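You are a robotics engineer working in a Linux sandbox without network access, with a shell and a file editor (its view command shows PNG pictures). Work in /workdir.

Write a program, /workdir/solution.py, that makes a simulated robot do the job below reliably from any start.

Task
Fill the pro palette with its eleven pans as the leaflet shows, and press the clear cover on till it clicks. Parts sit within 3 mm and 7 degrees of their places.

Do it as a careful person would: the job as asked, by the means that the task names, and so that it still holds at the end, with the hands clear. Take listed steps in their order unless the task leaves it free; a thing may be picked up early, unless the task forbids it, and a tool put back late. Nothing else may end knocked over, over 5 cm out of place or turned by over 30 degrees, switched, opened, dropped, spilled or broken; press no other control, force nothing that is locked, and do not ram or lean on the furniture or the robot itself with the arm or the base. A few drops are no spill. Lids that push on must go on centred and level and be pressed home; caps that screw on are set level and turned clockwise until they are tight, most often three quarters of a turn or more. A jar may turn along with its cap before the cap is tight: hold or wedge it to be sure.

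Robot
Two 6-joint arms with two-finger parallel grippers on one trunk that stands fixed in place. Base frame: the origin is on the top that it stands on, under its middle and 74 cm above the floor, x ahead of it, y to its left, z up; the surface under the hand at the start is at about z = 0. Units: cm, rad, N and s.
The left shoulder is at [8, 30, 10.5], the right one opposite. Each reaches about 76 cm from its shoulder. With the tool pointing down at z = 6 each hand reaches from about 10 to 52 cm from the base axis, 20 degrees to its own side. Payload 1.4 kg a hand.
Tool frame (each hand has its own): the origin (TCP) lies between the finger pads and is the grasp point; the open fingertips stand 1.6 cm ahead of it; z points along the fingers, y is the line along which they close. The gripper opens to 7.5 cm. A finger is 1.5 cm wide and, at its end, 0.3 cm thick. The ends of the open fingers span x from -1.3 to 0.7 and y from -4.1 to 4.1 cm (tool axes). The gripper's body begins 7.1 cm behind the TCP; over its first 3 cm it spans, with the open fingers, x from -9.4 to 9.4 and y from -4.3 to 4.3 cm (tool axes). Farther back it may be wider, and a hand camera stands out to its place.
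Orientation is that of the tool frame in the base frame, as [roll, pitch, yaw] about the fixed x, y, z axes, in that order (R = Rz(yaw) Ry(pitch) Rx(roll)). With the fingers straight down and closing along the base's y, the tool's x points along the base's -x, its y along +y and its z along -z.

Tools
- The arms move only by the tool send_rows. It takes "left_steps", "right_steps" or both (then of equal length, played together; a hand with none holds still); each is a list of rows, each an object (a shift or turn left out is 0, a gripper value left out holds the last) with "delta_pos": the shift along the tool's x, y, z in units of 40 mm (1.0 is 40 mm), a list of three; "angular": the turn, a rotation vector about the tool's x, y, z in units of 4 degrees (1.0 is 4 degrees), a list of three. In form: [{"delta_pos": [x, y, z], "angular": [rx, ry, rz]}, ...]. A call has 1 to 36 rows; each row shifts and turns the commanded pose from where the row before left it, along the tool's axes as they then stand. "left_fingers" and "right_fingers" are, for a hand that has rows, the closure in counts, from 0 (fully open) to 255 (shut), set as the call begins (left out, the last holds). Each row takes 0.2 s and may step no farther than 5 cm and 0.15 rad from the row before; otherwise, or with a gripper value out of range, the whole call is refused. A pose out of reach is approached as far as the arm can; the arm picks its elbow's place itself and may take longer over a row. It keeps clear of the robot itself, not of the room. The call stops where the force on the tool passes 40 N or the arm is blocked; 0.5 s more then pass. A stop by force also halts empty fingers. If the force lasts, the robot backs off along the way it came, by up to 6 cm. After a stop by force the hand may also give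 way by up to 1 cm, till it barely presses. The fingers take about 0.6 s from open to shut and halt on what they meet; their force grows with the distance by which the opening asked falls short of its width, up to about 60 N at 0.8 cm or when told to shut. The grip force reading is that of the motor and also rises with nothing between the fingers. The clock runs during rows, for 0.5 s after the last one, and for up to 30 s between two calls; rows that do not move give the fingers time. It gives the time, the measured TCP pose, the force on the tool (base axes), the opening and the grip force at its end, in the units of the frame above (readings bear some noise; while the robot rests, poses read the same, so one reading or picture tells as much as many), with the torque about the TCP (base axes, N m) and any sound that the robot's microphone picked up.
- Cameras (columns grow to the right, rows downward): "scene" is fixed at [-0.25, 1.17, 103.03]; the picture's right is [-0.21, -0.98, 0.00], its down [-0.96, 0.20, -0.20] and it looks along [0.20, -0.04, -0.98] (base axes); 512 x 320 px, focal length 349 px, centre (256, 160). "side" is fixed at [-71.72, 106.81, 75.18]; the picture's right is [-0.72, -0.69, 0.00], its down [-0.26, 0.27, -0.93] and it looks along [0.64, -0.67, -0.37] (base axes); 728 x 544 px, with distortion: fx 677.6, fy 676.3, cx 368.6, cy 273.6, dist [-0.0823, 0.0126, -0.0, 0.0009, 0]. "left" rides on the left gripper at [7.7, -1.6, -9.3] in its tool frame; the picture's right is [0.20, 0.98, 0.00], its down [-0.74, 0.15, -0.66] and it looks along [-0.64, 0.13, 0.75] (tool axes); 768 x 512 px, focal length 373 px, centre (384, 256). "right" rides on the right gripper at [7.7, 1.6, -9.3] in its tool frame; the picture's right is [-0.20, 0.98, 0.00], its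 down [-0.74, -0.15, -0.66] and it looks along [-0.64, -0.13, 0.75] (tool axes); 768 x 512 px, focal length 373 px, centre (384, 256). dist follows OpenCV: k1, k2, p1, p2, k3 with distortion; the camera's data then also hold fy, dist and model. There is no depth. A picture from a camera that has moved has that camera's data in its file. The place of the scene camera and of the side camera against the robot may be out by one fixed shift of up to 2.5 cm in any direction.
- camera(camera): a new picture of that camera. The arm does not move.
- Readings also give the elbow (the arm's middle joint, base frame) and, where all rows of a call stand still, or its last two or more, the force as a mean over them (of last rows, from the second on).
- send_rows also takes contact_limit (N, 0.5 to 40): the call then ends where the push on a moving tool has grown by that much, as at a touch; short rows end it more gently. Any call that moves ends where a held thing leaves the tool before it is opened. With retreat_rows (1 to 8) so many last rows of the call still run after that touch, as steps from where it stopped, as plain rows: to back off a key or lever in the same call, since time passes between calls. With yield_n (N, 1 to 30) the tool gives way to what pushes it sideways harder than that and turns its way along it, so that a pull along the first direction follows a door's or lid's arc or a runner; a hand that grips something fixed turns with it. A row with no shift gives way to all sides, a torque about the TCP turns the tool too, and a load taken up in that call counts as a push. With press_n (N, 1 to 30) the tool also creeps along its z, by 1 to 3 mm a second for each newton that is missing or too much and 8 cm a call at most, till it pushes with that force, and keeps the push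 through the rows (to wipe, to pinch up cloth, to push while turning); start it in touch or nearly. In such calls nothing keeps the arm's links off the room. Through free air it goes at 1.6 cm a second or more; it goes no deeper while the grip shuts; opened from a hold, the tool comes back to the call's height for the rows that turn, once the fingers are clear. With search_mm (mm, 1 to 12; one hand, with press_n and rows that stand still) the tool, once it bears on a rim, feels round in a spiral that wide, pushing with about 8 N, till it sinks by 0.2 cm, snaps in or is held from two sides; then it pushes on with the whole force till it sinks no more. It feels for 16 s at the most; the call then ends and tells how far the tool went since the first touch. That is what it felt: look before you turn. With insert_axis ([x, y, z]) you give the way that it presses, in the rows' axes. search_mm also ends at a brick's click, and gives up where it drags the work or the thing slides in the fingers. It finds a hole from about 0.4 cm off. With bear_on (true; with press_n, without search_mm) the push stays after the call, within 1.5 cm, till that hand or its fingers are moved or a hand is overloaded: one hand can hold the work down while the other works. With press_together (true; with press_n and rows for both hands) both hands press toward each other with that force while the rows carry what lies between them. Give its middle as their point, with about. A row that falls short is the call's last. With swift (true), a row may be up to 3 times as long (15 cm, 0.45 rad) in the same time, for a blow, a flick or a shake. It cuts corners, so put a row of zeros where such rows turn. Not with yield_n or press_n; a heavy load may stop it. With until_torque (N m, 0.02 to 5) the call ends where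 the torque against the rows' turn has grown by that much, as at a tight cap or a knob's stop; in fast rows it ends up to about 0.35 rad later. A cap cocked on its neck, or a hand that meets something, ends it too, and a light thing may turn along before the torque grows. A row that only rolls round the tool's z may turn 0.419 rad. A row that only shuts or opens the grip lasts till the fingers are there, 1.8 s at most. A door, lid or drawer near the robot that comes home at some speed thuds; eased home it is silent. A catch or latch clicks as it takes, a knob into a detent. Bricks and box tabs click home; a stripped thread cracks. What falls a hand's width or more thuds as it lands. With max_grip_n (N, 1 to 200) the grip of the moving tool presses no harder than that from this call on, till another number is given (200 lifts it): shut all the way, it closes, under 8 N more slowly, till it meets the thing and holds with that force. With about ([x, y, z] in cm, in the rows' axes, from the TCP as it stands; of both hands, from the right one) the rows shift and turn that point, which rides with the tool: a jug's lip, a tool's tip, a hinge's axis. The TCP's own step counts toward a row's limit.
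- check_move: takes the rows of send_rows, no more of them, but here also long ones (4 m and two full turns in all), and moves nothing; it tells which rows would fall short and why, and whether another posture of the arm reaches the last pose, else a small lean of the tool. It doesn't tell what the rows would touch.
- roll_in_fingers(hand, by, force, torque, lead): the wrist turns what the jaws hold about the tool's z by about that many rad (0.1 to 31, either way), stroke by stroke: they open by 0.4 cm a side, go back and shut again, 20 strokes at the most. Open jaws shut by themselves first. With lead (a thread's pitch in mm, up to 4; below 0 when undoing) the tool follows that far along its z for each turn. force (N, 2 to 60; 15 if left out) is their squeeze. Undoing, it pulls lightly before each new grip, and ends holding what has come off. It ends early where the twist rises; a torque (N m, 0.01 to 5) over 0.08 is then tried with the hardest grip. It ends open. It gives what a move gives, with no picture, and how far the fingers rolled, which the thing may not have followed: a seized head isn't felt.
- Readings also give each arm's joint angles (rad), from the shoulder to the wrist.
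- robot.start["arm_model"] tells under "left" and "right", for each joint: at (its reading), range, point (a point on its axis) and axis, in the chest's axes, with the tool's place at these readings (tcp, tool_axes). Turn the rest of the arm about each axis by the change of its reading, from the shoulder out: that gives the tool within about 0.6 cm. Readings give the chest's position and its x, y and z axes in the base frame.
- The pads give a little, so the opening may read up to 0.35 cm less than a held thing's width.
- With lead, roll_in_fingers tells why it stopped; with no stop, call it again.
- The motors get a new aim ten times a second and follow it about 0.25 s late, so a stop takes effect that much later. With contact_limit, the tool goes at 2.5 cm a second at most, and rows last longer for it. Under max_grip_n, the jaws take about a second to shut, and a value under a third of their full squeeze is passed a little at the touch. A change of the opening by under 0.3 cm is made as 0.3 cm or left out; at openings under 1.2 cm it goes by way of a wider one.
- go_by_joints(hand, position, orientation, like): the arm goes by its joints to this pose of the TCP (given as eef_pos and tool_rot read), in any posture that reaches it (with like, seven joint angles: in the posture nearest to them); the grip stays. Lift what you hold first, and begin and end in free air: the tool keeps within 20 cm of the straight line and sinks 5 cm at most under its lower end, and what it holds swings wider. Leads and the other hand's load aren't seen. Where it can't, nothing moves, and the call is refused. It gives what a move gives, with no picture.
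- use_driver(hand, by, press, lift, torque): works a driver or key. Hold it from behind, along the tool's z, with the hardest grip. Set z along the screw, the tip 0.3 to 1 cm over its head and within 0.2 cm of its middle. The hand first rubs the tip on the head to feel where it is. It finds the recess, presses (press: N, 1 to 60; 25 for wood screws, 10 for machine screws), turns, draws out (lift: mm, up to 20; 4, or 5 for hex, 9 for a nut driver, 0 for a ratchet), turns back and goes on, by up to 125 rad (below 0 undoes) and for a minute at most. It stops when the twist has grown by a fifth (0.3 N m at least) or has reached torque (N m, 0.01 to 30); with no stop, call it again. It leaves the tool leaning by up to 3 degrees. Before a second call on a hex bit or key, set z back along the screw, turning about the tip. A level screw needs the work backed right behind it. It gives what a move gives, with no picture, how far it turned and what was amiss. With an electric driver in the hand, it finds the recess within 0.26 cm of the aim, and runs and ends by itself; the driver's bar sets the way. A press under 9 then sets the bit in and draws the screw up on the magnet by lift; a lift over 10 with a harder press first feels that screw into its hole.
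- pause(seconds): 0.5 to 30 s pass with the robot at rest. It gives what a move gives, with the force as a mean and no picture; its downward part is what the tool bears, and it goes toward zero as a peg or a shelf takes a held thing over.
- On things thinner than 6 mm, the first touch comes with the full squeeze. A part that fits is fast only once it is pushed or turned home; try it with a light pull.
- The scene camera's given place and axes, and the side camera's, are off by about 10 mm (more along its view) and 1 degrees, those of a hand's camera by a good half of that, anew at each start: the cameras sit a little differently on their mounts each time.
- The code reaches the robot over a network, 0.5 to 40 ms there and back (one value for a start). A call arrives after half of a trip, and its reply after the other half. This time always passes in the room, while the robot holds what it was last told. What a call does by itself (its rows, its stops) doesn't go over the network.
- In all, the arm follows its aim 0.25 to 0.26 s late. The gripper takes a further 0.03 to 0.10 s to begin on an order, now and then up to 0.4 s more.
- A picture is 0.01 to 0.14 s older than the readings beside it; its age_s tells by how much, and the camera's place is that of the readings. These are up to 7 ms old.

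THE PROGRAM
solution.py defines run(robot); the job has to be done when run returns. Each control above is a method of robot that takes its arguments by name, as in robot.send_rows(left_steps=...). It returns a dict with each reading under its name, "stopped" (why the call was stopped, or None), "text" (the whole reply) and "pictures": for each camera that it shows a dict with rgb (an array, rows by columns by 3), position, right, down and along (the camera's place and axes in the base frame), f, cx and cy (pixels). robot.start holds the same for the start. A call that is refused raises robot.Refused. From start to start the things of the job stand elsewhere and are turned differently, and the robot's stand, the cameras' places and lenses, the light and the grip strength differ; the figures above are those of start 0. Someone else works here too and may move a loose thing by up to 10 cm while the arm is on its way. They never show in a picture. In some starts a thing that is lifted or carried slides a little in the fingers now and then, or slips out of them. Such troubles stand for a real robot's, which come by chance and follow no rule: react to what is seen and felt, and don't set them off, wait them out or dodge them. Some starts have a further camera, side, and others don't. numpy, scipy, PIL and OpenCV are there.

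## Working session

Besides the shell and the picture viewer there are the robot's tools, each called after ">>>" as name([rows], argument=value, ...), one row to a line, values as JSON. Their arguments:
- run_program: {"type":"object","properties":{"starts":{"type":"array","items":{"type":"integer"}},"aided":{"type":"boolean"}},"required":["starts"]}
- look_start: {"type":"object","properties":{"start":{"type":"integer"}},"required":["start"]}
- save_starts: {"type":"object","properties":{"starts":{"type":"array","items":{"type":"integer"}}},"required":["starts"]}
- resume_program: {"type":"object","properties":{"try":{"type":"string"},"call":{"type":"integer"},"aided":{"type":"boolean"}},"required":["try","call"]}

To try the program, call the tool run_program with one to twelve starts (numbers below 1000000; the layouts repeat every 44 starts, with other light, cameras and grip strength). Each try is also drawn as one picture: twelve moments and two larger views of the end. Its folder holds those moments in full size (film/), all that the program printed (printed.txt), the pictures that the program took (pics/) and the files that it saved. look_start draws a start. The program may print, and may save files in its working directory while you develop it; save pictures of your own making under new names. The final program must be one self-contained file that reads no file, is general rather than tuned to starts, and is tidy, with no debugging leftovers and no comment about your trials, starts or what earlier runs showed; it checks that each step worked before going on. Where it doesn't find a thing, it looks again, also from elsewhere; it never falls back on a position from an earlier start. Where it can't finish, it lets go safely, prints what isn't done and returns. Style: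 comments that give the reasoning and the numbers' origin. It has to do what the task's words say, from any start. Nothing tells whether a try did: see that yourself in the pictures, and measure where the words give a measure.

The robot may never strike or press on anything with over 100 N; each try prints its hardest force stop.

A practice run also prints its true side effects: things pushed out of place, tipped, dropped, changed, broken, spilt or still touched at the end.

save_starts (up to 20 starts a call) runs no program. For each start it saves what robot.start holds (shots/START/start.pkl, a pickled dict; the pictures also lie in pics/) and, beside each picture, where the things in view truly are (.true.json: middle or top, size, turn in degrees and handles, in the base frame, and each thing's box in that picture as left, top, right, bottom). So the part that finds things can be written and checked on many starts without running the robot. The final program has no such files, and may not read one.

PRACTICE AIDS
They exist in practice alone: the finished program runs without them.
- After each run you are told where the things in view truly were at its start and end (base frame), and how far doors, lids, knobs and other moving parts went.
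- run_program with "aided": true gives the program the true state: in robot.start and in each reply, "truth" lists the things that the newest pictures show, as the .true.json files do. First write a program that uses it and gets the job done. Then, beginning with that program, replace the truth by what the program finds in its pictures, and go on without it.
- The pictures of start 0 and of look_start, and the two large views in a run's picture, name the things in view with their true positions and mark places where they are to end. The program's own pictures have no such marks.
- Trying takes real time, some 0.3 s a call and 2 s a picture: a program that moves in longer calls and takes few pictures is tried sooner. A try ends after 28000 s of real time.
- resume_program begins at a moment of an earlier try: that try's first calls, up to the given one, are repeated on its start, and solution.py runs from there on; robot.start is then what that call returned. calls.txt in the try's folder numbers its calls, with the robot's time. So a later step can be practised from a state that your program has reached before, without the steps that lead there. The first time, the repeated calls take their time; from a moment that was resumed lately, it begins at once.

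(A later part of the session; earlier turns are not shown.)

>>> run_program(starts=[18,40,9,4,3,26,12,22,38,2,15,24], aided=true)

```text
start 18: the program ran to its end; ended at 625 s after 319 calls; force stops 0; side effects: none; picture: runs/021_start18/film.png
truly, at the start (base frame, cm): face powder pan middle [41.4, -3.5, 1.5], turned -90.0 degrees; contour pan middle [55.0, 8.2, 0.7], turned 71.0 degrees; highlighter pan middle [36.7, -21.6, 1.5], turned 73.0 degrees; red lip pan middle [31.3, 15.5, 0.7], turned -101.0 degrees; pink lip pan middle [16.7, -28.9, 1.2], turned 118.0 degrees; orange lip pan middle [37.5, 15.9, 0.7], turned -64.0 degrees; teal shadow pan middle [16.5, 0.5, 1.1], turned 0.0 degrees; purple shadow pan middle [10.9, 2.2, 0.7], turned 159.0 degrees; green shadow pan middle [29.1, 3.0, 1.5], turned -100.0 degrees; blue shadow pan middle [22.6, 1.8, 1.5], turned -176.0 degrees; yellow shadow pan middle [34.3, 5.2, 1.5], turned -42.0 degrees; palette cover middle [32.8, -48.4, 2.5], turned 75.0 degrees; beige work board middle [31.6, -20.5, 0.7], turned -90.0 degrees; pro palette middle [26.6, -20.5, 1.8], turned -90.0 degrees; palette leaflet middle [58.9, -20.4, 13.3], turned -87.0 degrees
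truly, at the end (base frame, cm): face powder pan middle [29.6, -14.2, 2.9], turned -166.0 degrees; contour pan middle [30.7, -20.8, 2.9], turned 90.0 degrees; highlighter pan middle [30.7, -26.9, 2.9], turned 90.0 degrees; red lip pan middle [26.6, -19.5, 2.9], turned 91.0 degrees; pink lip pan middle [26.6, -23.8, 2.9], turned -90.0 degrees; orange lip pan middle [26.6, -28.1, 2.9], turned -179.0 degrees; teal shadow pan middle [22.4, -13.0, 2.9], turned -32.0 degrees; purple shadow pan middle [22.4, -16.8, 2.9], turned 113.0 degrees; green shadow pan middle [22.4, -20.6, 2.9], turned -145.0 degrees; blue shadow pan middle [22.4, -24.3, 2.9], turned 123.0 degrees; yellow shadow pan middle [22.4, -28.2, 2.9], turned -81.0 degrees; palette cover middle [26.6, -20.5, 3.9], turned 90.0 degrees; pro palette middle [26.6, -20.5, 1.8], turned -90.0 degrees; beige work board middle [31.6, -20.5, 0.7], turned -90.0 degrees; palette leaflet middle [58.9, -20.4, 13.3], turned -87.0 degrees
[319] The palette is filled and its cover has clicked on.
[319] cpu 46 pictures 74

start 40: the program ran to its end; ended at 1026 s after 523 calls; force stops 0; side effects: none; picture: runs/021_start40/film.png
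truly, at the start (base frame, cm): face powder pan middle [41.3, 28.4, 0.7], turned 132.0 degrees; contour pan middle [41.4, 2.0, 1.5], turned -90.0 degrees; highlighter pan middle [37.5, -7.7, 1.5], turned 143.0 degrees; red lip pan middle [24.7, 9.4, 1.5], turned -67.0 degrees; pink lip pan middle [38.4, -28.2, 1.5], turned 57.0 degrees; orange lip pan middle [10.5, 15.4, 0.7], turned -27.0 degrees; teal shadow pan middle [38.2, -17.8, 1.5], turned 159.0 degrees; purple shadow pan middle [1.3, 18.5, 0.7], turned 83.0 degrees; green shadow pan middle [21.8, 29.0, 0.7], turned -135.0 degrees; blue shadow pan middle [21.7, 15.5, 1.5], turned -118.0 degrees; yellow shadow pan middle [27.8, 23.2, 1.2], turned 49.0 degrees; palette cover middle [23.3, -30.8, 2.3], turned -46.0 degrees; beige work board middle [31.6, -5.5, 0.7], turned -90.0 degrees; pro palette middle [26.6, -5.5, 1.8], turned -90.0 degrees; palette leaflet middle [57.8, -3.8, 13.3], turned -88.0 degrees
truly, at the end (base frame, cm): face powder pan middle [29.6, 0.8, 2.9], turned 86.0 degrees; contour pan middle [30.7, -5.7, 2.9], turned -90.0 degrees; highlighter pan middle [30.7, -11.9, 2.9], turned 90.0 degrees; red lip pan middle [26.6, -4.5, 2.9], turned -89.0 degrees; pink lip pan middle [26.6, -8.8, 2.9], turned 89.0 degrees; orange lip pan middle [26.6, -13.1, 2.9], turned 90.0 degrees; teal shadow pan middle [22.4, 2.1, 2.9], turned -80.0 degrees; purple shadow pan middle [1.3, 18.5, 0.7], turned 83.0 degrees; green shadow pan middle [22.4, -5.5, 2.9], turned 149.0 degrees; blue shadow pan middle [22.4, -9.3, 2.9], turned -164.0 degrees; yellow shadow pan middle [22.4, -13.2, 2.9], turned -42.0 degrees; palette cover middle [23.3, -30.8, 2.3], turned -46.0 degrees; pro palette middle [26.6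, -5.5, 1.8], turned -90.0 degrees; beige work board middle [31.6, -5.5, 0.7], turned -90.0 degrees; palette leaflet middle [57.8, -3.8, 13.3], turned -88.0 degrees
[211] Setback: there is no clear way for the left arm
[211] Setback: there is no clear way for the left arm
[211] Setback: there is no clear way for the left arm
[211] Setback: there is no clear way for the left arm
[523] Not in place: purple shadow pan, cover
[523] cpu 294 pictures 123

start 9: the program ran to its end; ended at 481 s after 199 calls; force stops 0; side effects: palette purple is still touched; picture: runs/021_start9/film.png
truly, at the start (base frame, cm): face powder pan middle [35.4, 11.7, 1.5], turned 149.0 degrees; contour pan middle [14.7, 11.1, 1.5], turned 51.0 degrees; highlighter pan middle [36.2, -5.3, 1.5], turned -81.0 degrees; red lip pan middle [29.1, 29.2, 0.7], turned 167.0 degrees; pink lip pan middle [32.0, -15.6, 1.5], turned 162.0 degrees; orange lip pan middle [27.2, 10.6, 1.5], turned 92.0 degrees; teal shadow pan middle [26.2, 16.3, 1.5], turned 44.0 degrees; purple shadow pan middle [15.3, 23.0, 1.3], turned -151.0 degrees; green shadow pan middle [4.0, 13.4, 0.7], turned 64.0 degrees; blue shadow pan middle [18.9, 17.6, 1.5], turned -164.0 degrees; yellow shadow pan middle [18.4, 30.8, 0.7], turned -90.0 degrees; palette cover middle [29.7, -25.9, 2.5], turned -180.0 degrees; palette leaflet middle [54.5, -8.0, 13.3], turned -94.0 degrees; beige work board middle [26.6, -5.5, 0.7], turned -90.0 degrees; pro palette middle [21.6, -5.5, 1.8], turned -90.0 degrees
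truly, at the end (base frame, cm): face powder pan middle [24.6, 0.8, 2.9], turned 134.0 degrees; contour pan middle [25.7, -5.7, 2.9], turned 90.0 degrees; highlighter pan middle [25.7, -11.9, 2.9], turned -90.0 degrees; red lip pan middle [21.6, -4.5, 2.9], turned 90.0 degrees; pink lip pan middle [21.6, -8.8, 2.9], turned -179.0 degrees; orange lip pan middle [21.6, -13.1, 2.9], turned 91.0 degrees; teal shadow pan middle [26.2, 16.3, 1.5], turned 44.0 degrees; purple shadow pan middle [28.9, 29.8, 11.2], turned -65.0 degrees; green shadow pan middle [17.4, -5.6, 2.9], turned 63.0 degrees; blue shadow pan middle [18.9, 17.6, 1.5], turned -164.0 degrees; yellow shadow pan middle [18.4, 30.8, 0.7], turned -90.0 degrees; palette cover middle [29.7, -25.9, 2.5], turned 180.0 degrees; beige work board middle [26.6, -5.5, 0.7], turned -90.0 degrees; pro palette middle [21.6, -5.5, 1.8], turned -90.0 degrees; palette leaflet middle [54.5, -8.0, 13.3], turned -94.0 degrees
[189] Setback: there is no clear way for the left arm
[190] Setback: there is no clear way for the left arm
[191] Setback: there is no clear way for the left arm
[192] Setback: there is no clear way for the left arm
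[199] Not in place: purple shadow pan, teal shadow pan, yellow shadow pan, blue shadow pan, cover
[199] cpu 123 pictures 53

start 4: the program ran to its end; ended at 648 s after 336 calls; force stops 0; side effects: none; picture: runs/021_start4/film.png
truly, at the start (base frame, cm): face powder pan middle [28.2, 2.6, 1.5], turned 149.0 degrees; contour pan middle [41.4, -8.0, 1.5], turned -90.0 degrees; highlighter pan middle [41.4, -16.7, 1.5], turned -90.0 degrees; red lip pan middle [38.9, 18.6, 0.7], turned 3.0 degrees; pink lip pan middle [42.3, -22.7, 1.5], turned -80.0 degrees; orange lip pan middle [36.1, 8.0, 1.5], turned -139.0 degrees; teal shadow pan middle [49.8, 7.8, 0.7], turned -166.0 degrees; purple shadow pan middle [7.2, 6.5, 0.7], turned -84.0 degrees; green shadow pan middle [2.2, -7.6, 0.7], turned 94.0 degrees; blue shadow pan middle [18.1, 8.7, 1.5], turned -62.0 degrees; yellow shadow pan middle [16.0, 18.7, 0.7], turned -68.0 degrees; palette cover middle [35.0, -43.0, 2.5], turned -106.0 degrees; beige work board middle [31.6, -15.5, 0.7], turned -90.0 degrees; palette leaflet middle [59.1, -18.9, 13.3], turned -96.0 degrees; pro palette middle [26.6, -15.5, 1.8], turned -90.0 degrees
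truly, at the end (base frame, cm): face powder pan middle [29.6, -9.2, 2.9], turned 73.0 degrees; contour pan middle [30.7, -15.7, 2.9], turned -90.0 degrees; highlighter pan middle [30.7, -21.9, 2.9], turned -90.0 degrees; red lip pan middle [26.6, -14.5, 2.9], turned 180.0 degrees; pink lip pan middle [26.6, -18.8, 2.9], turned -89.0 degrees; orange lip pan middle [26.6, -23.1, 2.9], turned -90.0 degrees; teal shadow pan middle [22.4, -8.0, 2.9], turned 141.0 degrees; purple shadow pan middle [22.3, -11.7, 2.9], turned -130.0 degrees; green shadow pan middle [22.4, -15.5, 2.9], turned 167.0 degrees; blue shadow pan middle [22.4, -19.3, 2.9], turned -140.0 degrees; yellow shadow pan middle [22.3, -23.1, 2.9], turned 172.0 degrees; palette cover middle [26.6, -15.5, 3.9], turned -90.0 degrees; pro palette middle [26.6, -15.5, 1.8], turned -90.0 degrees; beige work board middle [31.6, -15.5, 0.7], turned -90.0 degrees; palette leaflet middle [59.1, -18.9, 13.3], turned -96.0 degrees
[220] Setback: the fingers missed the teal shadow pan
[336] The palette is filled and its cover has clicked on.
[336] cpu 45 pictures 75

start 3: the program ran to its end; ended at 592 s after 317 calls; force stops 0; side effects: none; picture: runs/021_start3/film.png
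truly, at the start (base frame, cm): face powder pan middle [2.2, -11.5, 0.7], turned 154.0 degrees; contour pan middle [41.3, -31.9, 1.5], turned -3.0 degrees; highlighter pan middle [41.4, -21.7, 1.5], turned -90.0 degrees; red lip pan middle [35.9, 14.5, 0.7], turned -137.0 degrees; pink lip pan middle [39.1, -5.0, 1.5], turned 171.0 degrees; orange lip pan middle [36.5, -26.7, 1.5], turned -54.0 degrees; teal shadow pan middle [23.4, -4.8, 1.5], turned 28.0 degrees; purple shadow pan middle [20.3, 8.3, 1.2], turned -23.0 degrees; green shadow pan middle [43.3, 15.6, 0.7], turned 164.0 degrees; blue shadow pan middle [32.8, -7.1, 1.5], turned -57.0 degrees; yellow shadow pan middle [35.9, 3.1, 1.5], turned 83.0 degrees; palette cover middle [34.6, -43.5, 2.5], turned -5.0 degrees; beige work board middle [31.6, -20.5, 0.7], turned -90.0 degrees; pro palette middle [26.6, -20.5, 1.8], turned -90.0 degrees; palette leaflet middle [59.5, -23.8, 13.3], turned -87.0 degrees; black buffing brush middle [34.1, -25.2, -31.2], turned -90.0 degrees
truly, at the end (base frame, cm): face powder pan middle [29.6, -14.2, 2.9], turned 156.0 degrees; contour pan middle [30.7, -20.7, 2.9], turned 90.0 degrees; highlighter pan middle [30.6, -26.9, 2.9], turned -90.0 degrees; red lip pan middle [26.6, -19.5, 2.9], turned 90.0 degrees; pink lip pan middle [26.6, -23.8, 2.9], turned 91.0 degrees; orange lip pan middle [26.6, -28.1, 2.9], turned -90.0 degrees; teal shadow pan middle [22.3, -12.9, 2.9], turned 13.0 degrees; purple shadow pan middle [22.4, -16.7, 2.9], turned -100.0 degrees; green shadow pan middle [22.3, -20.5, 2.9], turned 45.0 degrees; blue shadow pan middle [22.3, -24.3, 2.9], turned -100.0 degrees; yellow shadow pan middle [22.4, -28.1, 2.9], turned 67.0 degrees; palette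 cover middle [26.6, -20.5, 3.9], turned 90.0 degrees; pro palette middle [26.6, -20.5, 1.8], turned -90.0 degrees; beige work board middle [31.6, -20.5, 0.7], turned -90.0 degrees; palette leaflet middle [59.5, -23.8, 13.3], turned -87.0 degrees; square post middle [25.2, -41.8, -27.7], turned -90.0 degrees
[317] The palette is filled and its cover has clicked on.
[317] cpu 35 pictures 69

start 26: the program ran to its end; ended at 724 s after 408 calls; force stops 0; side effects: none; picture: runs/021_start26/film.png
truly, at the start (base frame, cm): face powder pan middle [10.3, 11.2, 1.1], turned -114.0 degrees; contour pan middle [33.4, 2.0, 1.5], turned -120.0 degrees; highlighter pan middle [32.5, -6.8, 1.5], turned 89.0 degrees; red lip pan middle [41.6, 18.7, 1.1], turned -180.0 degrees; pink lip pan middle [34.9, -13.4, 1.5], turned 100.0 degrees; orange lip pan middle [20.7, 23.3, 1.2], turned 121.0 degrees; teal shadow pan middle [37.1, 8.4, 1.5], turned -151.0 degrees; purple shadow pan middle [14.0, 22.1, 1.5], turned -56.0 degrees; green shadow pan middle [23.7, 29.8, 0.7], turned 77.0 degrees; blue shadow pan middle [28.5, 8.6, 1.5], turned 24.0 degrees; yellow shadow pan middle [36.1, 30.9, 0.7], turned -178.0 degrees; palette cover middle [29.5, -31.8, 2.5], turned 54.0 degrees; palette leaflet middle [53.6, -6.5, 13.3], turned -90.0 degrees; beige work board middle [26.6, -5.5, 0.7], turned -90.0 degrees; pro palette middle [21.6, -5.5, 1.8], turned -90.0 degrees
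truly, at the end (base frame, cm): face powder pan middle [24.5, 0.8, 2.9], turned -101.0 degrees; contour pan middle [25.7, -5.7, 2.9], turned -90.0 degrees; highlighter pan middle [25.6, -11.9, 2.9], turned 90.0 degrees; red lip pan middle [21.6, -4.5, 2.9], turned -180.0 degrees; pink lip pan middle [21.5, -8.8, 2.9], turned -180.0 degrees; orange lip pan middle [21.6, -13.1, 2.9], turned 90.0 degrees; teal shadow pan middle [17.4, 2.1, 2.9], turned -153.0 degrees; purple shadow pan middle [17.4, -1.7, 2.9], turned -117.0 degrees; green shadow pan middle [17.4, -5.6, 2.9], turned 1.0 degrees; blue shadow pan middle [17.4, -9.3, 2.9], turned -8.0 degrees; yellow shadow pan middle [17.4, -13.1, 2.9], turned 166.0 degrees; palette cover middle [21.6, -5.5, 3.9], turned 90.0 degrees; beige work board middle [26.6, -5.5, 0.7], turned -90.0 degrees; pro palette middle [21.6, -5.5, 1.8], turned -90.0 degrees; palette leaflet middle [53.6, -6.5, 13.3], turned -90.0 degrees
[135] Setback: the pink lip pan slipped out
[408] The palette is filled and its cover has clicked on.
[408] cpu 49 pictures 90

start 12: the program ran to its end; ended at 667 s after 350 calls; force stops 0; side effects: none; picture: runs/021_start12/film.png
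truly, at the start (base frame, cm): face powder pan middle [43.0, -4.7, 1.5], turned 16.0 degrees; contour pan middle [9.8, -1.2, 0.7], turned -8.0 degrees; highlighter pan middle [41.4, -21.7, 1.5], turned -90.0 degrees; red lip pan middle [8.2, 7.7, 0.7], turned 11.0 degrees; pink lip pan middle [44.5, -40.6, 1.5], turned -179.0 degrees; orange lip pan middle [46.4, 5.6, 1.2], turned 32.0 degrees; teal shadow pan middle [44.4, -32.4, 1.5], turned 111.0 degrees; purple shadow pan middle [37.9, 13.0, 0.7], turned -97.0 degrees; green shadow pan middle [28.7, 15.8, 0.7], turned -49.0 degrees; blue shadow pan middle [19.7, 8.8, 1.1], turned -63.0 degrees; yellow shadow pan middle [34.5, 2.6, 1.5], turned -152.0 degrees; palette cover middle [24.4, -45.4, 2.4], turned 17.0 degrees; beige work board middle [31.6, -20.5, 0.7], turned -90.0 degrees; pro palette middle [26.6, -20.5, 1.8], turned -90.0 degrees; palette leaflet middle [59.3, -24.0, 13.3], turned -87.0 degrees
truly, at the end (base frame, cm): face powder pan middle [29.6, -14.2, 2.9], turned -102.0 degrees; contour pan middle [30.7, -20.7, 2.9], turned -90.0 degrees; highlighter pan middle [30.7, -26.9, 2.9], turned -90.0 degrees; red lip pan middle [26.6, -19.5, 2.9], turned -89.0 degrees; pink lip pan middle [26.6, -23.8, 2.9], turned -90.0 degrees; orange lip pan middle [26.6, -28.1, 2.9], turned 1.0 degrees; teal shadow pan middle [22.4, -13.0, 2.9], turned -158.0 degrees; purple shadow pan middle [22.4, -16.7, 2.9], turned -156.0 degrees; green shadow pan middle [22.4, -20.5, 2.9], turned -168.0 degrees; blue shadow pan middle [22.3, -24.3, 2.9], turned -79.0 degrees; yellow shadow pan middle [22.4, -28.0, 2.9], turned -120.0 degrees; palette cover middle [26.6, -20.5, 3.9], turned 90.0 degrees; pro palette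 middle [26.6, -20.5, 1.8], turned -90.0 degrees; beige work board middle [31.6, -20.5, 0.7], turned -90.0 degrees; palette leaflet middle [59.3, -24.0, 13.3], turned -87.0 degrees
[350] The palette is filled and its cover has clicked on.
[350] cpu 40 pictures 75

start 22: the program ran to its end; ended at 820 s after 451 calls; force stops 0; side effects: none; picture: runs/021_start22/film.png
truly, at the start (base frame, cm): face powder pan middle [39.0, -1.8, 1.5], turned 73.0 degrees; contour pan middle [28.2, 5.3, 1.5], turned 148.0 degrees; highlighter pan middle [39.1, -13.7, 1.5], turned 141.0 degrees; red lip pan middle [37.5, 18.3, 1.2], turned 101.0 degrees; pink lip pan middle [37.9, 9.3, 1.5], turned -140.0 degrees; orange lip pan middle [42.4, 25.1, 0.7], turned 9.0 degrees; teal shadow pan middle [16.5, 10.4, 1.1], turned -33.0 degrees; purple shadow pan middle [23.6, 21.4, 0.7], turned 101.0 degrees; green shadow pan middle [29.5, 13.6, 1.5], turned 145.0 degrees; blue shadow pan middle [9.5, 11.8, 0.7], turned -22.0 degrees; yellow shadow pan middle [28.2, 23.6, 0.7], turned -95.0 degrees; palette cover middle [26.1, -38.7, 2.3], turned 166.0 degrees; beige work board middle [31.6, -10.5, 0.7], turned -90.0 degrees; pro palette middle [26.6, -10.5, 1.8], turned -90.0 degrees; palette leaflet middle [59.6, -11.5, 13.3], turned -88.0 degrees; press leaflet middle [60.9, 19.3, -20.7], turned -90.0 degrees
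truly, at the end (base frame, cm): face powder pan middle [29.6, -4.3, 2.9], turned 74.0 degrees; contour pan middle [30.7, -10.8, 2.9], turned 90.0 degrees; highlighter pan middle [30.7, -17.0, 2.9], turned 90.0 degrees; red lip pan middle [26.6, -9.5, 2.9], turned 1.0 degrees; pink lip pan middle [26.6, -13.9, 2.9], turned 90.0 degrees; orange lip pan middle [26.5, -18.2, 2.9], turned -180.0 degrees; teal shadow pan middle [22.4, -2.9, 2.9], turned -44.0 degrees; purple shadow pan middle [22.4, -6.8, 2.9], turned 71.0 degrees; green shadow pan middle [22.4, -10.5, 2.9], turned 71.0 degrees; blue shadow pan middle [22.4, -14.4, 2.9], turned -4.0 degrees; yellow shadow pan middle [22.4, -18.1, 2.9], turned 163.0 degrees; palette cover middle [26.6, -10.5, 3.9], turned -90.0 degrees; pro palette middle [26.6, -10.5, 1.8], turned -90.0 degrees; beige work board middle [31.6, -10.5, 0.7], turned -90.0 degrees; palette leaflet middle [59.6, -11.5, 13.3], turned -88.0 degrees
[378] Setback: the blue shadow pan didn't go into its seat
[417] Setback: the cover slipped out
[451] The palette is filled and its cover has clicked on.
[451] cpu 52 pictures 97

start 38: the program ran to its end; ended at 581 s after 311 calls; force stops 0; side effects: none; picture: runs/021_start38/film.png
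truly, at the start (base frame, cm): face powder pan middle [36.4, 6.5, 1.5], turned -90.0 degrees; contour pan middle [28.5, 23.6, 0.7], turned -125.0 degrees; highlighter pan middle [35.8, -15.2, 1.5], turned 100.0 degrees; red lip pan middle [22.8, 15.8, 1.5], turned -142.0 degrees; pink lip pan middle [39.0, 0.0, 1.5], turned 160.0 degrees; orange lip pan middle [20.8, 3.5, 1.5], turned -4.0 degrees; teal shadow pan middle [19.3, 7.9, 1.5], turned -180.0 degrees; purple shadow pan middle [29.2, 14.9, 1.5], turned -166.0 degrees; green shadow pan middle [47.7, 18.3, 0.7], turned 57.0 degrees; blue shadow pan middle [3.3, 8.9, 0.7], turned 57.0 degrees; yellow shadow pan middle [19.6, 24.7, 0.7], turned 117.0 degrees; palette cover middle [30.9, -33.0, 2.5], turned 84.0 degrees; palette leaflet middle [54.6, -12.6, 13.3], turned -91.0 degrees; beige work board middle [26.6, -10.5, 0.7], turned -90.0 degrees; pro palette middle [21.6, -10.5, 1.8], turned -90.0 degrees; press bed middle [34.6, 19.3, -28.9], turned -90.0 degrees
truly, at the end (base frame, cm): face powder pan middle [24.6, -4.2, 2.9], turned -104.0 degrees; contour pan middle [25.7, -10.7, 2.9], turned 90.0 degrees; highlighter pan middle [25.7, -16.9, 2.9], turned 90.0 degrees; red lip pan middle [21.6, -9.5, 2.9], turned -89.0 degrees; pink lip pan middle [21.6, -13.8, 2.9], turned 91.0 degrees; orange lip pan middle [21.6, -18.1, 2.9], turned -89.0 degrees; teal shadow pan middle [17.4, -2.9, 2.9], turned 165.0 degrees; purple shadow pan middle [17.4, -6.7, 2.9], turned 149.0 degrees; green shadow pan middle [17.4, -10.5, 2.9], turned -2.0 degrees; blue shadow pan middle [17.4, -14.3, 2.9], turned -17.0 degrees; yellow shadow pan middle [17.3, -18.1, 2.9], turned 12.0 degrees; palette cover middle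 [21.6, -10.5, 3.9], turned 90.0 degrees; beige work board middle [26.6, -10.5, 0.7], turned -90.0 degrees; pro palette middle [21.6, -10.5, 1.8], turned -90.0 degrees; palette leaflet middle [54.6, -12.6, 13.3], turned -91.0 degrees
[311] The palette is filled and its cover has clicked on.
[311] cpu 38 pictures 71

start 2: the program ran to its end; ended at 797 s after 382 calls; force stops 0; side effects: none; picture: runs/021_start2/film.png
truly, at the start (base frame, cm): face powder pan middle [46.5, 10.6, 1.3], turned 11.0 degrees; contour pan middle [31.5, 23.2, 0.7], turned 50.0 degrees; highlighter pan middle [40.8, -20.2, 1.5], turned 104.0 degrees; red lip pan middle [33.3, 7.0, 1.5], turned -49.0 degrees; pink lip pan middle [43.0, -27.5, 1.5], turned -140.0 degrees; orange lip pan middle [39.4, 14.2, 1.1], turned 34.0 degrees; teal shadow pan middle [26.3, -0.3, 1.5], turned -22.0 degrees; purple shadow pan middle [20.9, 16.8, 0.7], turned -84.0 degrees; green shadow pan middle [43.4, 1.2, 1.5], turned -21.0 degrees; blue shadow pan middle [11.5, 12.9, 0.7], turned -150.0 degrees; yellow shadow pan middle [9.1, 1.6, 0.7], turned -19.0 degrees; palette cover middle [31.2, -44.0, 2.5], turned 89.0 degrees; beige work board middle [31.6, -15.5, 0.7], turned -90.0 degrees; pro palette middle [26.6, -15.5, 1.8], turned -90.0 degrees; palette leaflet middle [58.3, -16.3, 13.3], turned -93.0 degrees
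truly, at the end (base frame, cm): face powder pan middle [29.6, -9.2, 2.9], turned -95.0 degrees; contour pan middle [30.6, -15.8, 2.9], turned -90.0 degrees; highlighter pan middle [30.7, -21.9, 2.9], turned 90.0 degrees; red lip pan middle [26.6, -14.5, 2.9], turned 1.0 degrees; pink lip pan middle [26.6, -18.8, 2.9], turned -89.0 degrees; orange lip pan middle [26.6, -23.1, 2.9], turned -89.0 degrees; teal shadow pan middle [22.4, -8.0, 2.9], turned -38.0 degrees; purple shadow pan middle [22.4, -11.7, 2.9], turned -96.0 degrees; green shadow pan middle [22.3, -15.5, 2.9], turned -155.0 degrees; blue shadow pan middle [22.4, -19.3, 2.9], turned -150.0 degrees; yellow shadow pan middle [22.3, -23.1, 2.9], turned -64.0 degrees; palette cover middle [26.6, -15.5, 3.9], turned 90.0 degrees; pro palette middle [26.6, -15.5, 1.8], turned -90.0 degrees; beige work board middle [31.6, -15.5, 0.7], turned -90.0 degrees; palette leaflet middle [58.3, -16.3, 13.3], turned -93.0 degrees
[38] Setback: there is no clear way for the right arm
[38] Setback: there is no clear way for the right arm
[38] Setback: there is no clear way for the right arm
[38] Setback: there is no clear way for the right arm
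[382] The palette is filled and its cover has clicked on.
[382] cpu 132 pictures 89

start 15: the program ran to its end; ended at 580 s after 303 calls; force stops 0; side effects: none; picture: runs/021_start15/film.png
truly, at the start (base frame, cm): face powder pan middle [42.4, -2.7, 1.5], turned -178.0 degrees; contour pan middle [42.3, -10.0, 1.5], turned -134.0 degrees; highlighter pan middle [41.4, -21.7, 1.5], turned -90.0 degrees; red lip pan middle [49.2, 9.1, 0.7], turned 43.0 degrees; pink lip pan middle [39.0, -33.7, 1.5], turned -80.0 degrees; orange lip pan middle [37.4, 14.3, 0.7], turned -127.0 degrees; teal shadow pan middle [30.7, -4.9, 1.5], turned -49.0 degrees; purple shadow pan middle [29.1, 8.0, 1.3], turned -103.0 degrees; green shadow pan middle [22.2, -2.1, 1.5], turned -65.0 degrees; blue shadow pan middle [11.0, 0.4, 0.7], turned -122.0 degrees; yellow shadow pan middle [16.5, -3.0, 1.1], turned -141.0 degrees; palette cover middle [25.6, -42.8, 2.5], turned 94.0 degrees; beige work board middle [31.6, -20.5, 0.7], turned -90.0 degrees; pro palette middle [26.6, -20.5, 1.8], turned -90.0 degrees; palette leaflet middle [59.1, -21.3, 13.3], turned -87.0 degrees
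truly, at the end (base frame, cm): face powder pan middle [29.6, -14.2, 2.9], turned 91.0 degrees; contour pan middle [30.7, -20.7, 2.9], turned -89.0 degrees; highlighter pan middle [30.7, -26.9, 2.9], turned -90.0 degrees; red lip pan middle [26.6, -19.5, 2.9], turned -1.0 degrees; pink lip pan middle [26.6, -23.8, 2.9], turned -90.0 degrees; orange lip pan middle [26.6, -28.1, 2.9], turned 91.0 degrees; teal shadow pan middle [22.4, -13.0, 2.9], turned -50.0 degrees; purple shadow pan middle [22.4, -16.7, 2.9], turned -133.0 degrees; green shadow pan middle [22.4, -20.5, 2.9], turned -95.0 degrees; blue shadow pan middle [22.4, -24.4, 2.9], turned 178.0 degrees; yellow shadow pan middle [22.4, -28.1, 2.9], turned 170.0 degrees; palette cover middle [26.6, -20.5, 3.9], turned 90.0 degrees; pro palette middle [26.6, -20.5, 1.8], turned -90.0 degrees; beige work board middle [31.6, -20.5, 0.7], turned -90.0 degrees; palette leaflet middle [59.1, -21.3, 13.3], turned -87.0 degrees
[68] Setback: the fingers didn't get down beside the face powder pan
[303] The palette is filled and its cover has clicked on.
[303] cpu 42 pictures 70

start 24: the program ran to its end; ended at 514 s after 284 calls; force stops 0; side effects: none; picture: runs/021_start24/film.png
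truly, at the start (base frame, cm): face powder pan middle [41.2, -6.7, 1.5], turned 94.0 degrees; contour pan middle [1.6, -14.5, 0.7], turned 29.0 degrees; highlighter pan middle [38.3, -16.6, 1.5], turned 44.0 degrees; red lip pan middle [22.2, 3.0, 1.5], turned 44.0 degrees; pink lip pan middle [38.2, -28.1, 1.5], turned -145.0 degrees; orange lip pan middle [29.2, -4.6, 1.5], turned 100.0 degrees; teal shadow pan middle [23.3, -3.9, 1.5], turned 119.0 degrees; purple shadow pan middle [29.6, 4.8, 1.5], turned -1.0 degrees; green shadow pan middle [42.6, 11.1, 0.7], turned -99.0 degrees; blue shadow pan middle [7.8, 3.9, 0.7], turned 117.0 degrees; yellow shadow pan middle [24.7, 13.2, 0.7], turned -7.0 degrees; palette cover middle [34.4, -41.1, 2.5], turned 160.0 degrees; beige work board middle [31.6, -20.5, 0.7], turned -90.0 degrees; pro palette middle [26.6, -20.5, 1.8], turned -90.0 degrees; palette leaflet middle [59.0, -17.3, 13.3], turned -89.0 degrees
truly, at the end (base frame, cm): face powder pan middle [29.6, -14.2, 2.9], turned 92.0 degrees; contour pan middle [30.7, -20.7, 2.9], turned 90.0 degrees; highlighter pan middle [30.7, -26.9, 2.9], turned 91.0 degrees; red lip pan middle [26.6, -19.5, 2.9], turned 0.0 degrees; pink lip pan middle [26.6, -23.8, 2.9], turned 179.0 degrees; orange lip pan middle [26.6, -28.1, 2.9], turned 92.0 degrees; teal shadow pan middle [22.4, -13.0, 2.9], turned 101.0 degrees; purple shadow pan middle [22.4, -16.8, 2.9], turned -18.0 degrees; green shadow pan middle [22.4, -20.6, 2.9], turned 154.0 degrees; blue shadow pan middle [22.4, -24.3, 2.9], turned 115.0 degrees; yellow shadow pan middle [22.4, -28.2, 2.9], turned 22.0 degrees; palette cover middle [26.6, -20.5, 3.9], turned -90.0 degrees; pro palette middle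 [26.6, -20.5, 1.8], turned -90.0 degrees; beige work board middle [31.6, -20.5, 0.7], turned -90.0 degrees; palette leaflet middle [59.0, -17.3, 13.3], turned -89.0 degrees
[284] The palette is filled and its cover has clicked on.
[284] cpu 35 pictures 67
```

```bash
cd /workdir/runs; grep -h "^\[[0-9]*\] palette \[" 021_start*/dbg.txt | cut -c1-150; echo; grep -n -A14 "grip purple" 021_start40/dbg.txt | head -40 | cut -c1-180; echo ==9; grep -A28 "grip purple" 021_start9/dbg.txt | head -40| cut -c1-180; echo == 2; grep -n "no clear\|grip cont\|grip face" 021_start2/dbg.txt | cut -c1-160|head -30
```

```text
[21] palette [ 28.38 -19.9    0.03] [26.6, -20.5, 1.8] leaflet [ 51.   -23.3    0.13] [59.3, -24.0, 13.3] -87.0 cpu 18
[22] palette [ 26.   -20.6   -0.01] [26.6, -20.5, 1.8] leaflet [ 48.   -21.7    0.08] [59.1, -21.3, 13.3] -87.0 cpu 20
[25] palette [ 26.87 -20.47  -0.01] [26.6, -20.5, 1.8] leaflet [ 48.7  -21.     0.08] [58.9, -20.4, 13.3] -87.0 cpu 23
[21] palette [ 26.3  -15.87  -0.  ] [26.6, -15.5, 1.8] leaflet [ 47.6  -16.1   -0.03] [58.3, -16.3, 13.3] -93.0 cpu 16
[29] palette [ 25.87 -10.32   0.02] [26.6, -10.5, 1.8] leaflet [ 48.4  -11.3    0.08] [59.6, -11.5, 13.3] -88.0 cpu 19
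[20] palette [ 25.72 -21.32  -0.04] [26.6, -20.5, 1.8] leaflet [ 48.  -19.1   0. ] [59.0, -17.3, 13.3] -89.0 cpu 15
[21] palette [20.3  -6.41 -0.03] [21.6, -5.5, 1.8] leaflet [42.  -7.9  0. ] [53.6, -6.5, 13.3] -90.0 cpu 19
[21] palette [ 26.44 -19.98   0.02] [26.6, -20.5, 1.8] leaflet [ 49.5  -22.9    0.05] [59.5, -23.8, 13.3] -87.0 cpu 13
[22] palette [ 21.49 -10.57   0.  ] [21.6, -10.5, 1.8] leaflet [ 44.2  -12.4    0.03] [54.6, -12.6, 13.3] -91.0 cpu 17
[26] palette [ 26.93 -15.71  -0.02] [26.6, -15.5, 1.8] leaflet [ 49.1  -18.4   -0.08] [59.1, -18.9, 13.3] -96.0 cpu 19
[32] palette [26.26 -5.87 -0.02] [26.6, -5.5, 1.8] leaflet [46.8  -4.9   0.05] [57.8, -3.8, 13.3] -88.0 cpu 23
[27] palette [21.99 -5.53 -0.  ] [21.6, -5.5, 1.8] leaflet [44.7  -7.1  -0.05] [54.5, -8.0, 13.3] -94.0 cpu 16

84:[211] grip purple shadow pan at [ 1.7 18.6  1.6] tilt 0 left pitch -29 gap 4.4 cost 2.1 relay cpu 38
85-[211] !! Setback: there is no clear way for the left arm
86:[211] grip purple shadow pan at [ 1.7 18.6  1.6] tilt 0 left pitch -29 gap 4.4 cost 2.1 relay cpu 47
87-[211] !! Setback: there is no clear way for the left arm
88:[211] grip purple shadow pan at [ 1.7 18.6  1.6] tilt 0 left pitch -36 gap 4.4 cost 3.2 relay cpu 57
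89-[211] !! Setback: there is no clear way for the left arm
90:[211] grip purple shadow pan at [ 1.7 18.6  1.6] tilt 0 left pitch -29 gap 4.4 cost 2.1 relay cpu 67
91-[211] !! Setback: there is no clear way for the left arm
92:[211] grip purple shadow pan at [ 1.7 18.6  1.6] tilt 0 left pitch -36 gap 4.4 cost 3.2 relay cpu 76
93-[211] !! Setback: there is no clear way for the left arm
94:[211] grip purple shadow pan at [ 1.7 18.6  1.6] tilt 0 left pitch -29 gap 4.4 cost 2.1 relay cpu 85
95-[211] !! Setback: there is no clear way for the left arm
96:[211] grip purple shadow pan at [ 1.7 18.6  1.6] tilt 0 left pitch -36 gap 4.4 cost 3.2 relay cpu 95
97-[211] !! Setback: there is no clear way for the left arm
98:[211] grip purple shadow pan at [ 1.7 18.6  1.6] tilt 0 left pitch -29 gap 4.4 cost 2.1 relay cpu 104
99-[211] !! Setback: there is no clear way for the left arm
100-[211] grip teal shadow pan at [ 37.5 -18.4   2.2] tilt 0 right pitch 0 gap 4.4 cost 0.0 direct cpu 107
101-[214] look 50 r [ 37.4 -18.5   7. ]  - 
102-[221] look 51 r [21.7  1.3  7.5] pal 0.98/272 s3.7 corr 0.21 0.5 held d 0.42 1.3 depth 1.01 aside 0.81 up 3.40 tilt 1.8 turn 0.0
103-[223] look 52 r [22.5  1.5  4.8] pal 0.99/199 s5.4 corr 0.17 0.2 held d 0.06 0.4 depth 1.06 aside 0.14 up 0.83 tilt 0.6 turn 0.0
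104-[230]       trim 7 miss mm [-0.4 -0.4] height 0.28
105-[231]       entered teal shadow pan aside 0.10 up 0.43 stretch 1.000
106-[232] look 53 r [22.3  1.5  4.4] pal 0.99/199 s1.1 corr 0.05 0.1 held d 0.04 0.3 depth 1.09 aside 0.19 up 0.44 tilt 0.4 turn 0.0
107-[233] !! Setback: the teal shadow pan didn't go into its seat
108-[235] look 54 r [22.5  1.4  7.5] pal 0.97/261 s3.5 corr 0.11 0.2 held d 0.02 0.2 depth 1.10 aside 0.30 up 3.57 tilt 0.3 turn 0.0
109-[237] look 55 r [12.9  1.9  7.1] pal 0.96/209 s3.9 corr 0.16 0.2 held d 0.03 0.6 depth 1.07 aside 9.59 up 2.95 tilt 0.5 turn 0.0
110-[241] grip teal shadow pan at [13.   1.7  1.4] tilt 0 left pitch 0 gap 4.4 cost 0.0 direct cpu 108
111-[244] look 56 l [12.7  1.7  6.9] pal 0.99/193 s4.2 corr 0.10 0.3 
112-[250] look 57 l [22.8  1.5  7.7] pal 0.90/245 s4.4 corr 0.18 0.2 held d 0.28 1.1 depth 0.80 aside 0.43 up 3.47 tilt 1.2 turn 0.0
--
250:[511] grip purple shadow pan at [ 1.6 18.7  1.8] tilt 0 left pitch -29 gap 4.4 cost 2.1 relay cpu 132
251-[512] !! Setback: there is no clear way for the left arm
252:[512] grip purple shadow pan at [ 1.6 18.7  1.8] tilt 0 left pitch -36 gap 4.4 cost 3.2 relay cpu 142
253-[512] !! Setback: there is no clear way for the left arm
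254:[512] grip purple shadow pan at [ 1.6 18.7  1.8] tilt 0 left pitch -29 gap 4.4 cost 2.1 relay cpu 153
255-[512] !! Setback: there is no clear way for the left arm
256:[512] grip purple shadow pan at [ 1.6 18.7  1.8] tilt 0 left pitch -36 gap 4.4 cost 3.2 relay cpu 164
257-[512] !! Setback: there is no clear way for the left arm
258:[512] grip purple shadow pan at [ 1.6 18.7  1.8] tilt 0 left pitch -29 gap 4.4 cost 2.1 relay cpu 174
259-[512] !! Setback: there is no clear way for the left arm
==9
[179] grip purple shadow pan at [15.6 23.7  1.4] tilt 33 left pitch -43 gap 4.4 cost 4.6 relay cpu 29
[181] look 42 l [18.  24.4  7.3]  - 
[181] grip purple shadow pan at [15.8 23.7  2.3] tilt 13 left pitch 0 gap 4.4 cost 0.0 direct cpu 30
[183] look 43 l [16.2 24.8  7.1]  - 
[183] grip purple shadow pan at [15.6 23.7  2. ] tilt 32 left pitch -36 gap 4.4 cost 3.2 relay cpu 34
[185] look 44 l [15.8 24.   6.8]  - 
[189] !! Setback: there is no clear way for the left arm
[190] look 45 l [16.3 23.7  8.2]  - held d 0.16 2.2 depth 0.24 aside 24.96 up 3.40 tilt 31.0 turn 0.0
[190] !! Setback: there is no clear way for the left arm
[191] look 46 l [16.3 23.7  8.2]  - held d 0.02 2.9 depth 0.26 aside 25.00 up 3.42 tilt 29.5 turn 0.0
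[191] !! Setback: there is no clear way for the left arm
[192] look 47 l [16.3 23.7  8.2]  - held d 0.01 1.3 depth 0.26 aside 25.02 up 3.43 tilt 28.6 turn 0.0
[192] !! Setback: there is no clear way for the left arm
[193] look 48 l [16.3 23.7  8.2]  - held d 0.04 2.4 depth 0.24 aside 25.03 up 3.40 tilt 26.2 turn 0.0
[193] !! Setback: there is no clear way for the left arm
[193] !! Giving up: a part can't be put down
[194] look 49 l [16.3 23.7  8.2]  - held d 0.00 0.2 depth 0.24 aside 25.04 up 3.40 tilt 26.0 turn 0.0
[194] !! Setback: there is no clear way for the left arm
[195] look 50 l [16.3 23.7  8.2]  - held d 0.05 3.3 depth 0.26 aside 25.01 up 3.42 tilt 29.2 turn 0.0
[195] !! Setback: there is no clear way for the left arm
[196] look 51 l [16.3 23.7  8.2]  - held d 0.01 2.7 depth 0.26 aside 25.05 up 3.42 tilt 27.1 turn 0.0
[196] !! Setback: there is no clear way for the left arm
[197] look 52 l [16.3 23.7  8.2]  - held d 0.02 2.8 depth 0.25 aside 25.00 up 3.41 tilt 29.5 turn 0.0
[197] !! Setback: there is no clear way for the left arm
[199] !! Not in place: purple shadow pan, teal shadow pan, yellow shadow pan, blue shadow pan, cover
[199] !! cpu 123 pictures 53
== 2
19:[38] grip contour pan at [ -9.2 -10.6   1.5] tilt 0 right pitch 0 gap 6.8 cost 0.0 direct cpu 18
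20:[38] !! Setback: there is no clear way for the right arm
21:[38] grip contour pan at [ -9.2 -10.6   1.5] tilt 0 right pitch -8 gap 4.4 cost 0.2 direct cpu 24
22:[38] !! Setback: there is no clear way for the right arm
23:[38] grip contour pan at [ -9.2 -10.6   1.5] tilt 0 right pitch 0 gap 6.8 cost 0.0 direct cpu 39
24:[38] !! Setback: there is no clear way for the right arm
25:[38] grip contour pan at [ -9.2 -10.6   1.5] tilt 0 right pitch 8 gap 4.4 cost 0.2 direct cpu 44
26:[38] !! Setback: there is no clear way for the right arm
27:[38] grip contour pan at [ -9.2 -10.6   1.5] tilt 0 left pitch -15 gap 4.4 cost 0.6 relay cpu 60
29:[41] grip contour pan at [-19.3   2.7   1.4] tilt 0 right pitch -8 gap 6.8 cost 0.2 direct cpu 61
30:[42] !! Setback: there is no clear way for the right arm
31:[42] grip contour pan at [-19.3   2.7   1.4] tilt 0 right pitch 15 gap 4.4 cost 0.6 direct cpu 72
32:[42] !! Setback: there is no clear way for the right arm
33:[42] grip contour pan at [-19.3   2.7   1.4] tilt 0 left pitch 0 gap 4.4 cost 0.0 relay cpu 81
34:[43] !! Setback: there is no clear way for the left arm
35:[43] grip contour pan at [-19.3   2.7   1.4] tilt 0 left pitch -8 gap 6.8 cost 0.2 relay cpu 88
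36:[43] !! Setback: there is no clear way for the left arm
37:[43] grip face powder pan at [45.6 10.4  0.6] tilt 16 left pitch 22 gap 6.8 cost 1.2 relay cpu 102
40:[56] grip face powder pan at [11.  -7.   1.4] tilt 0 right pitch 0 gap 6.8 cost 0.0 direct cpu 104
164:[318] grip contour pan at [30.6 22.9  1.3] tilt 0 left pitch 8 gap 6.8 cost 0.2 relay cpu 129
167:[331] grip contour pan at [23.1  2.3  2.2] tilt 0 right pitch 8 gap 6.8 cost 0.2 direct cpu 130
```

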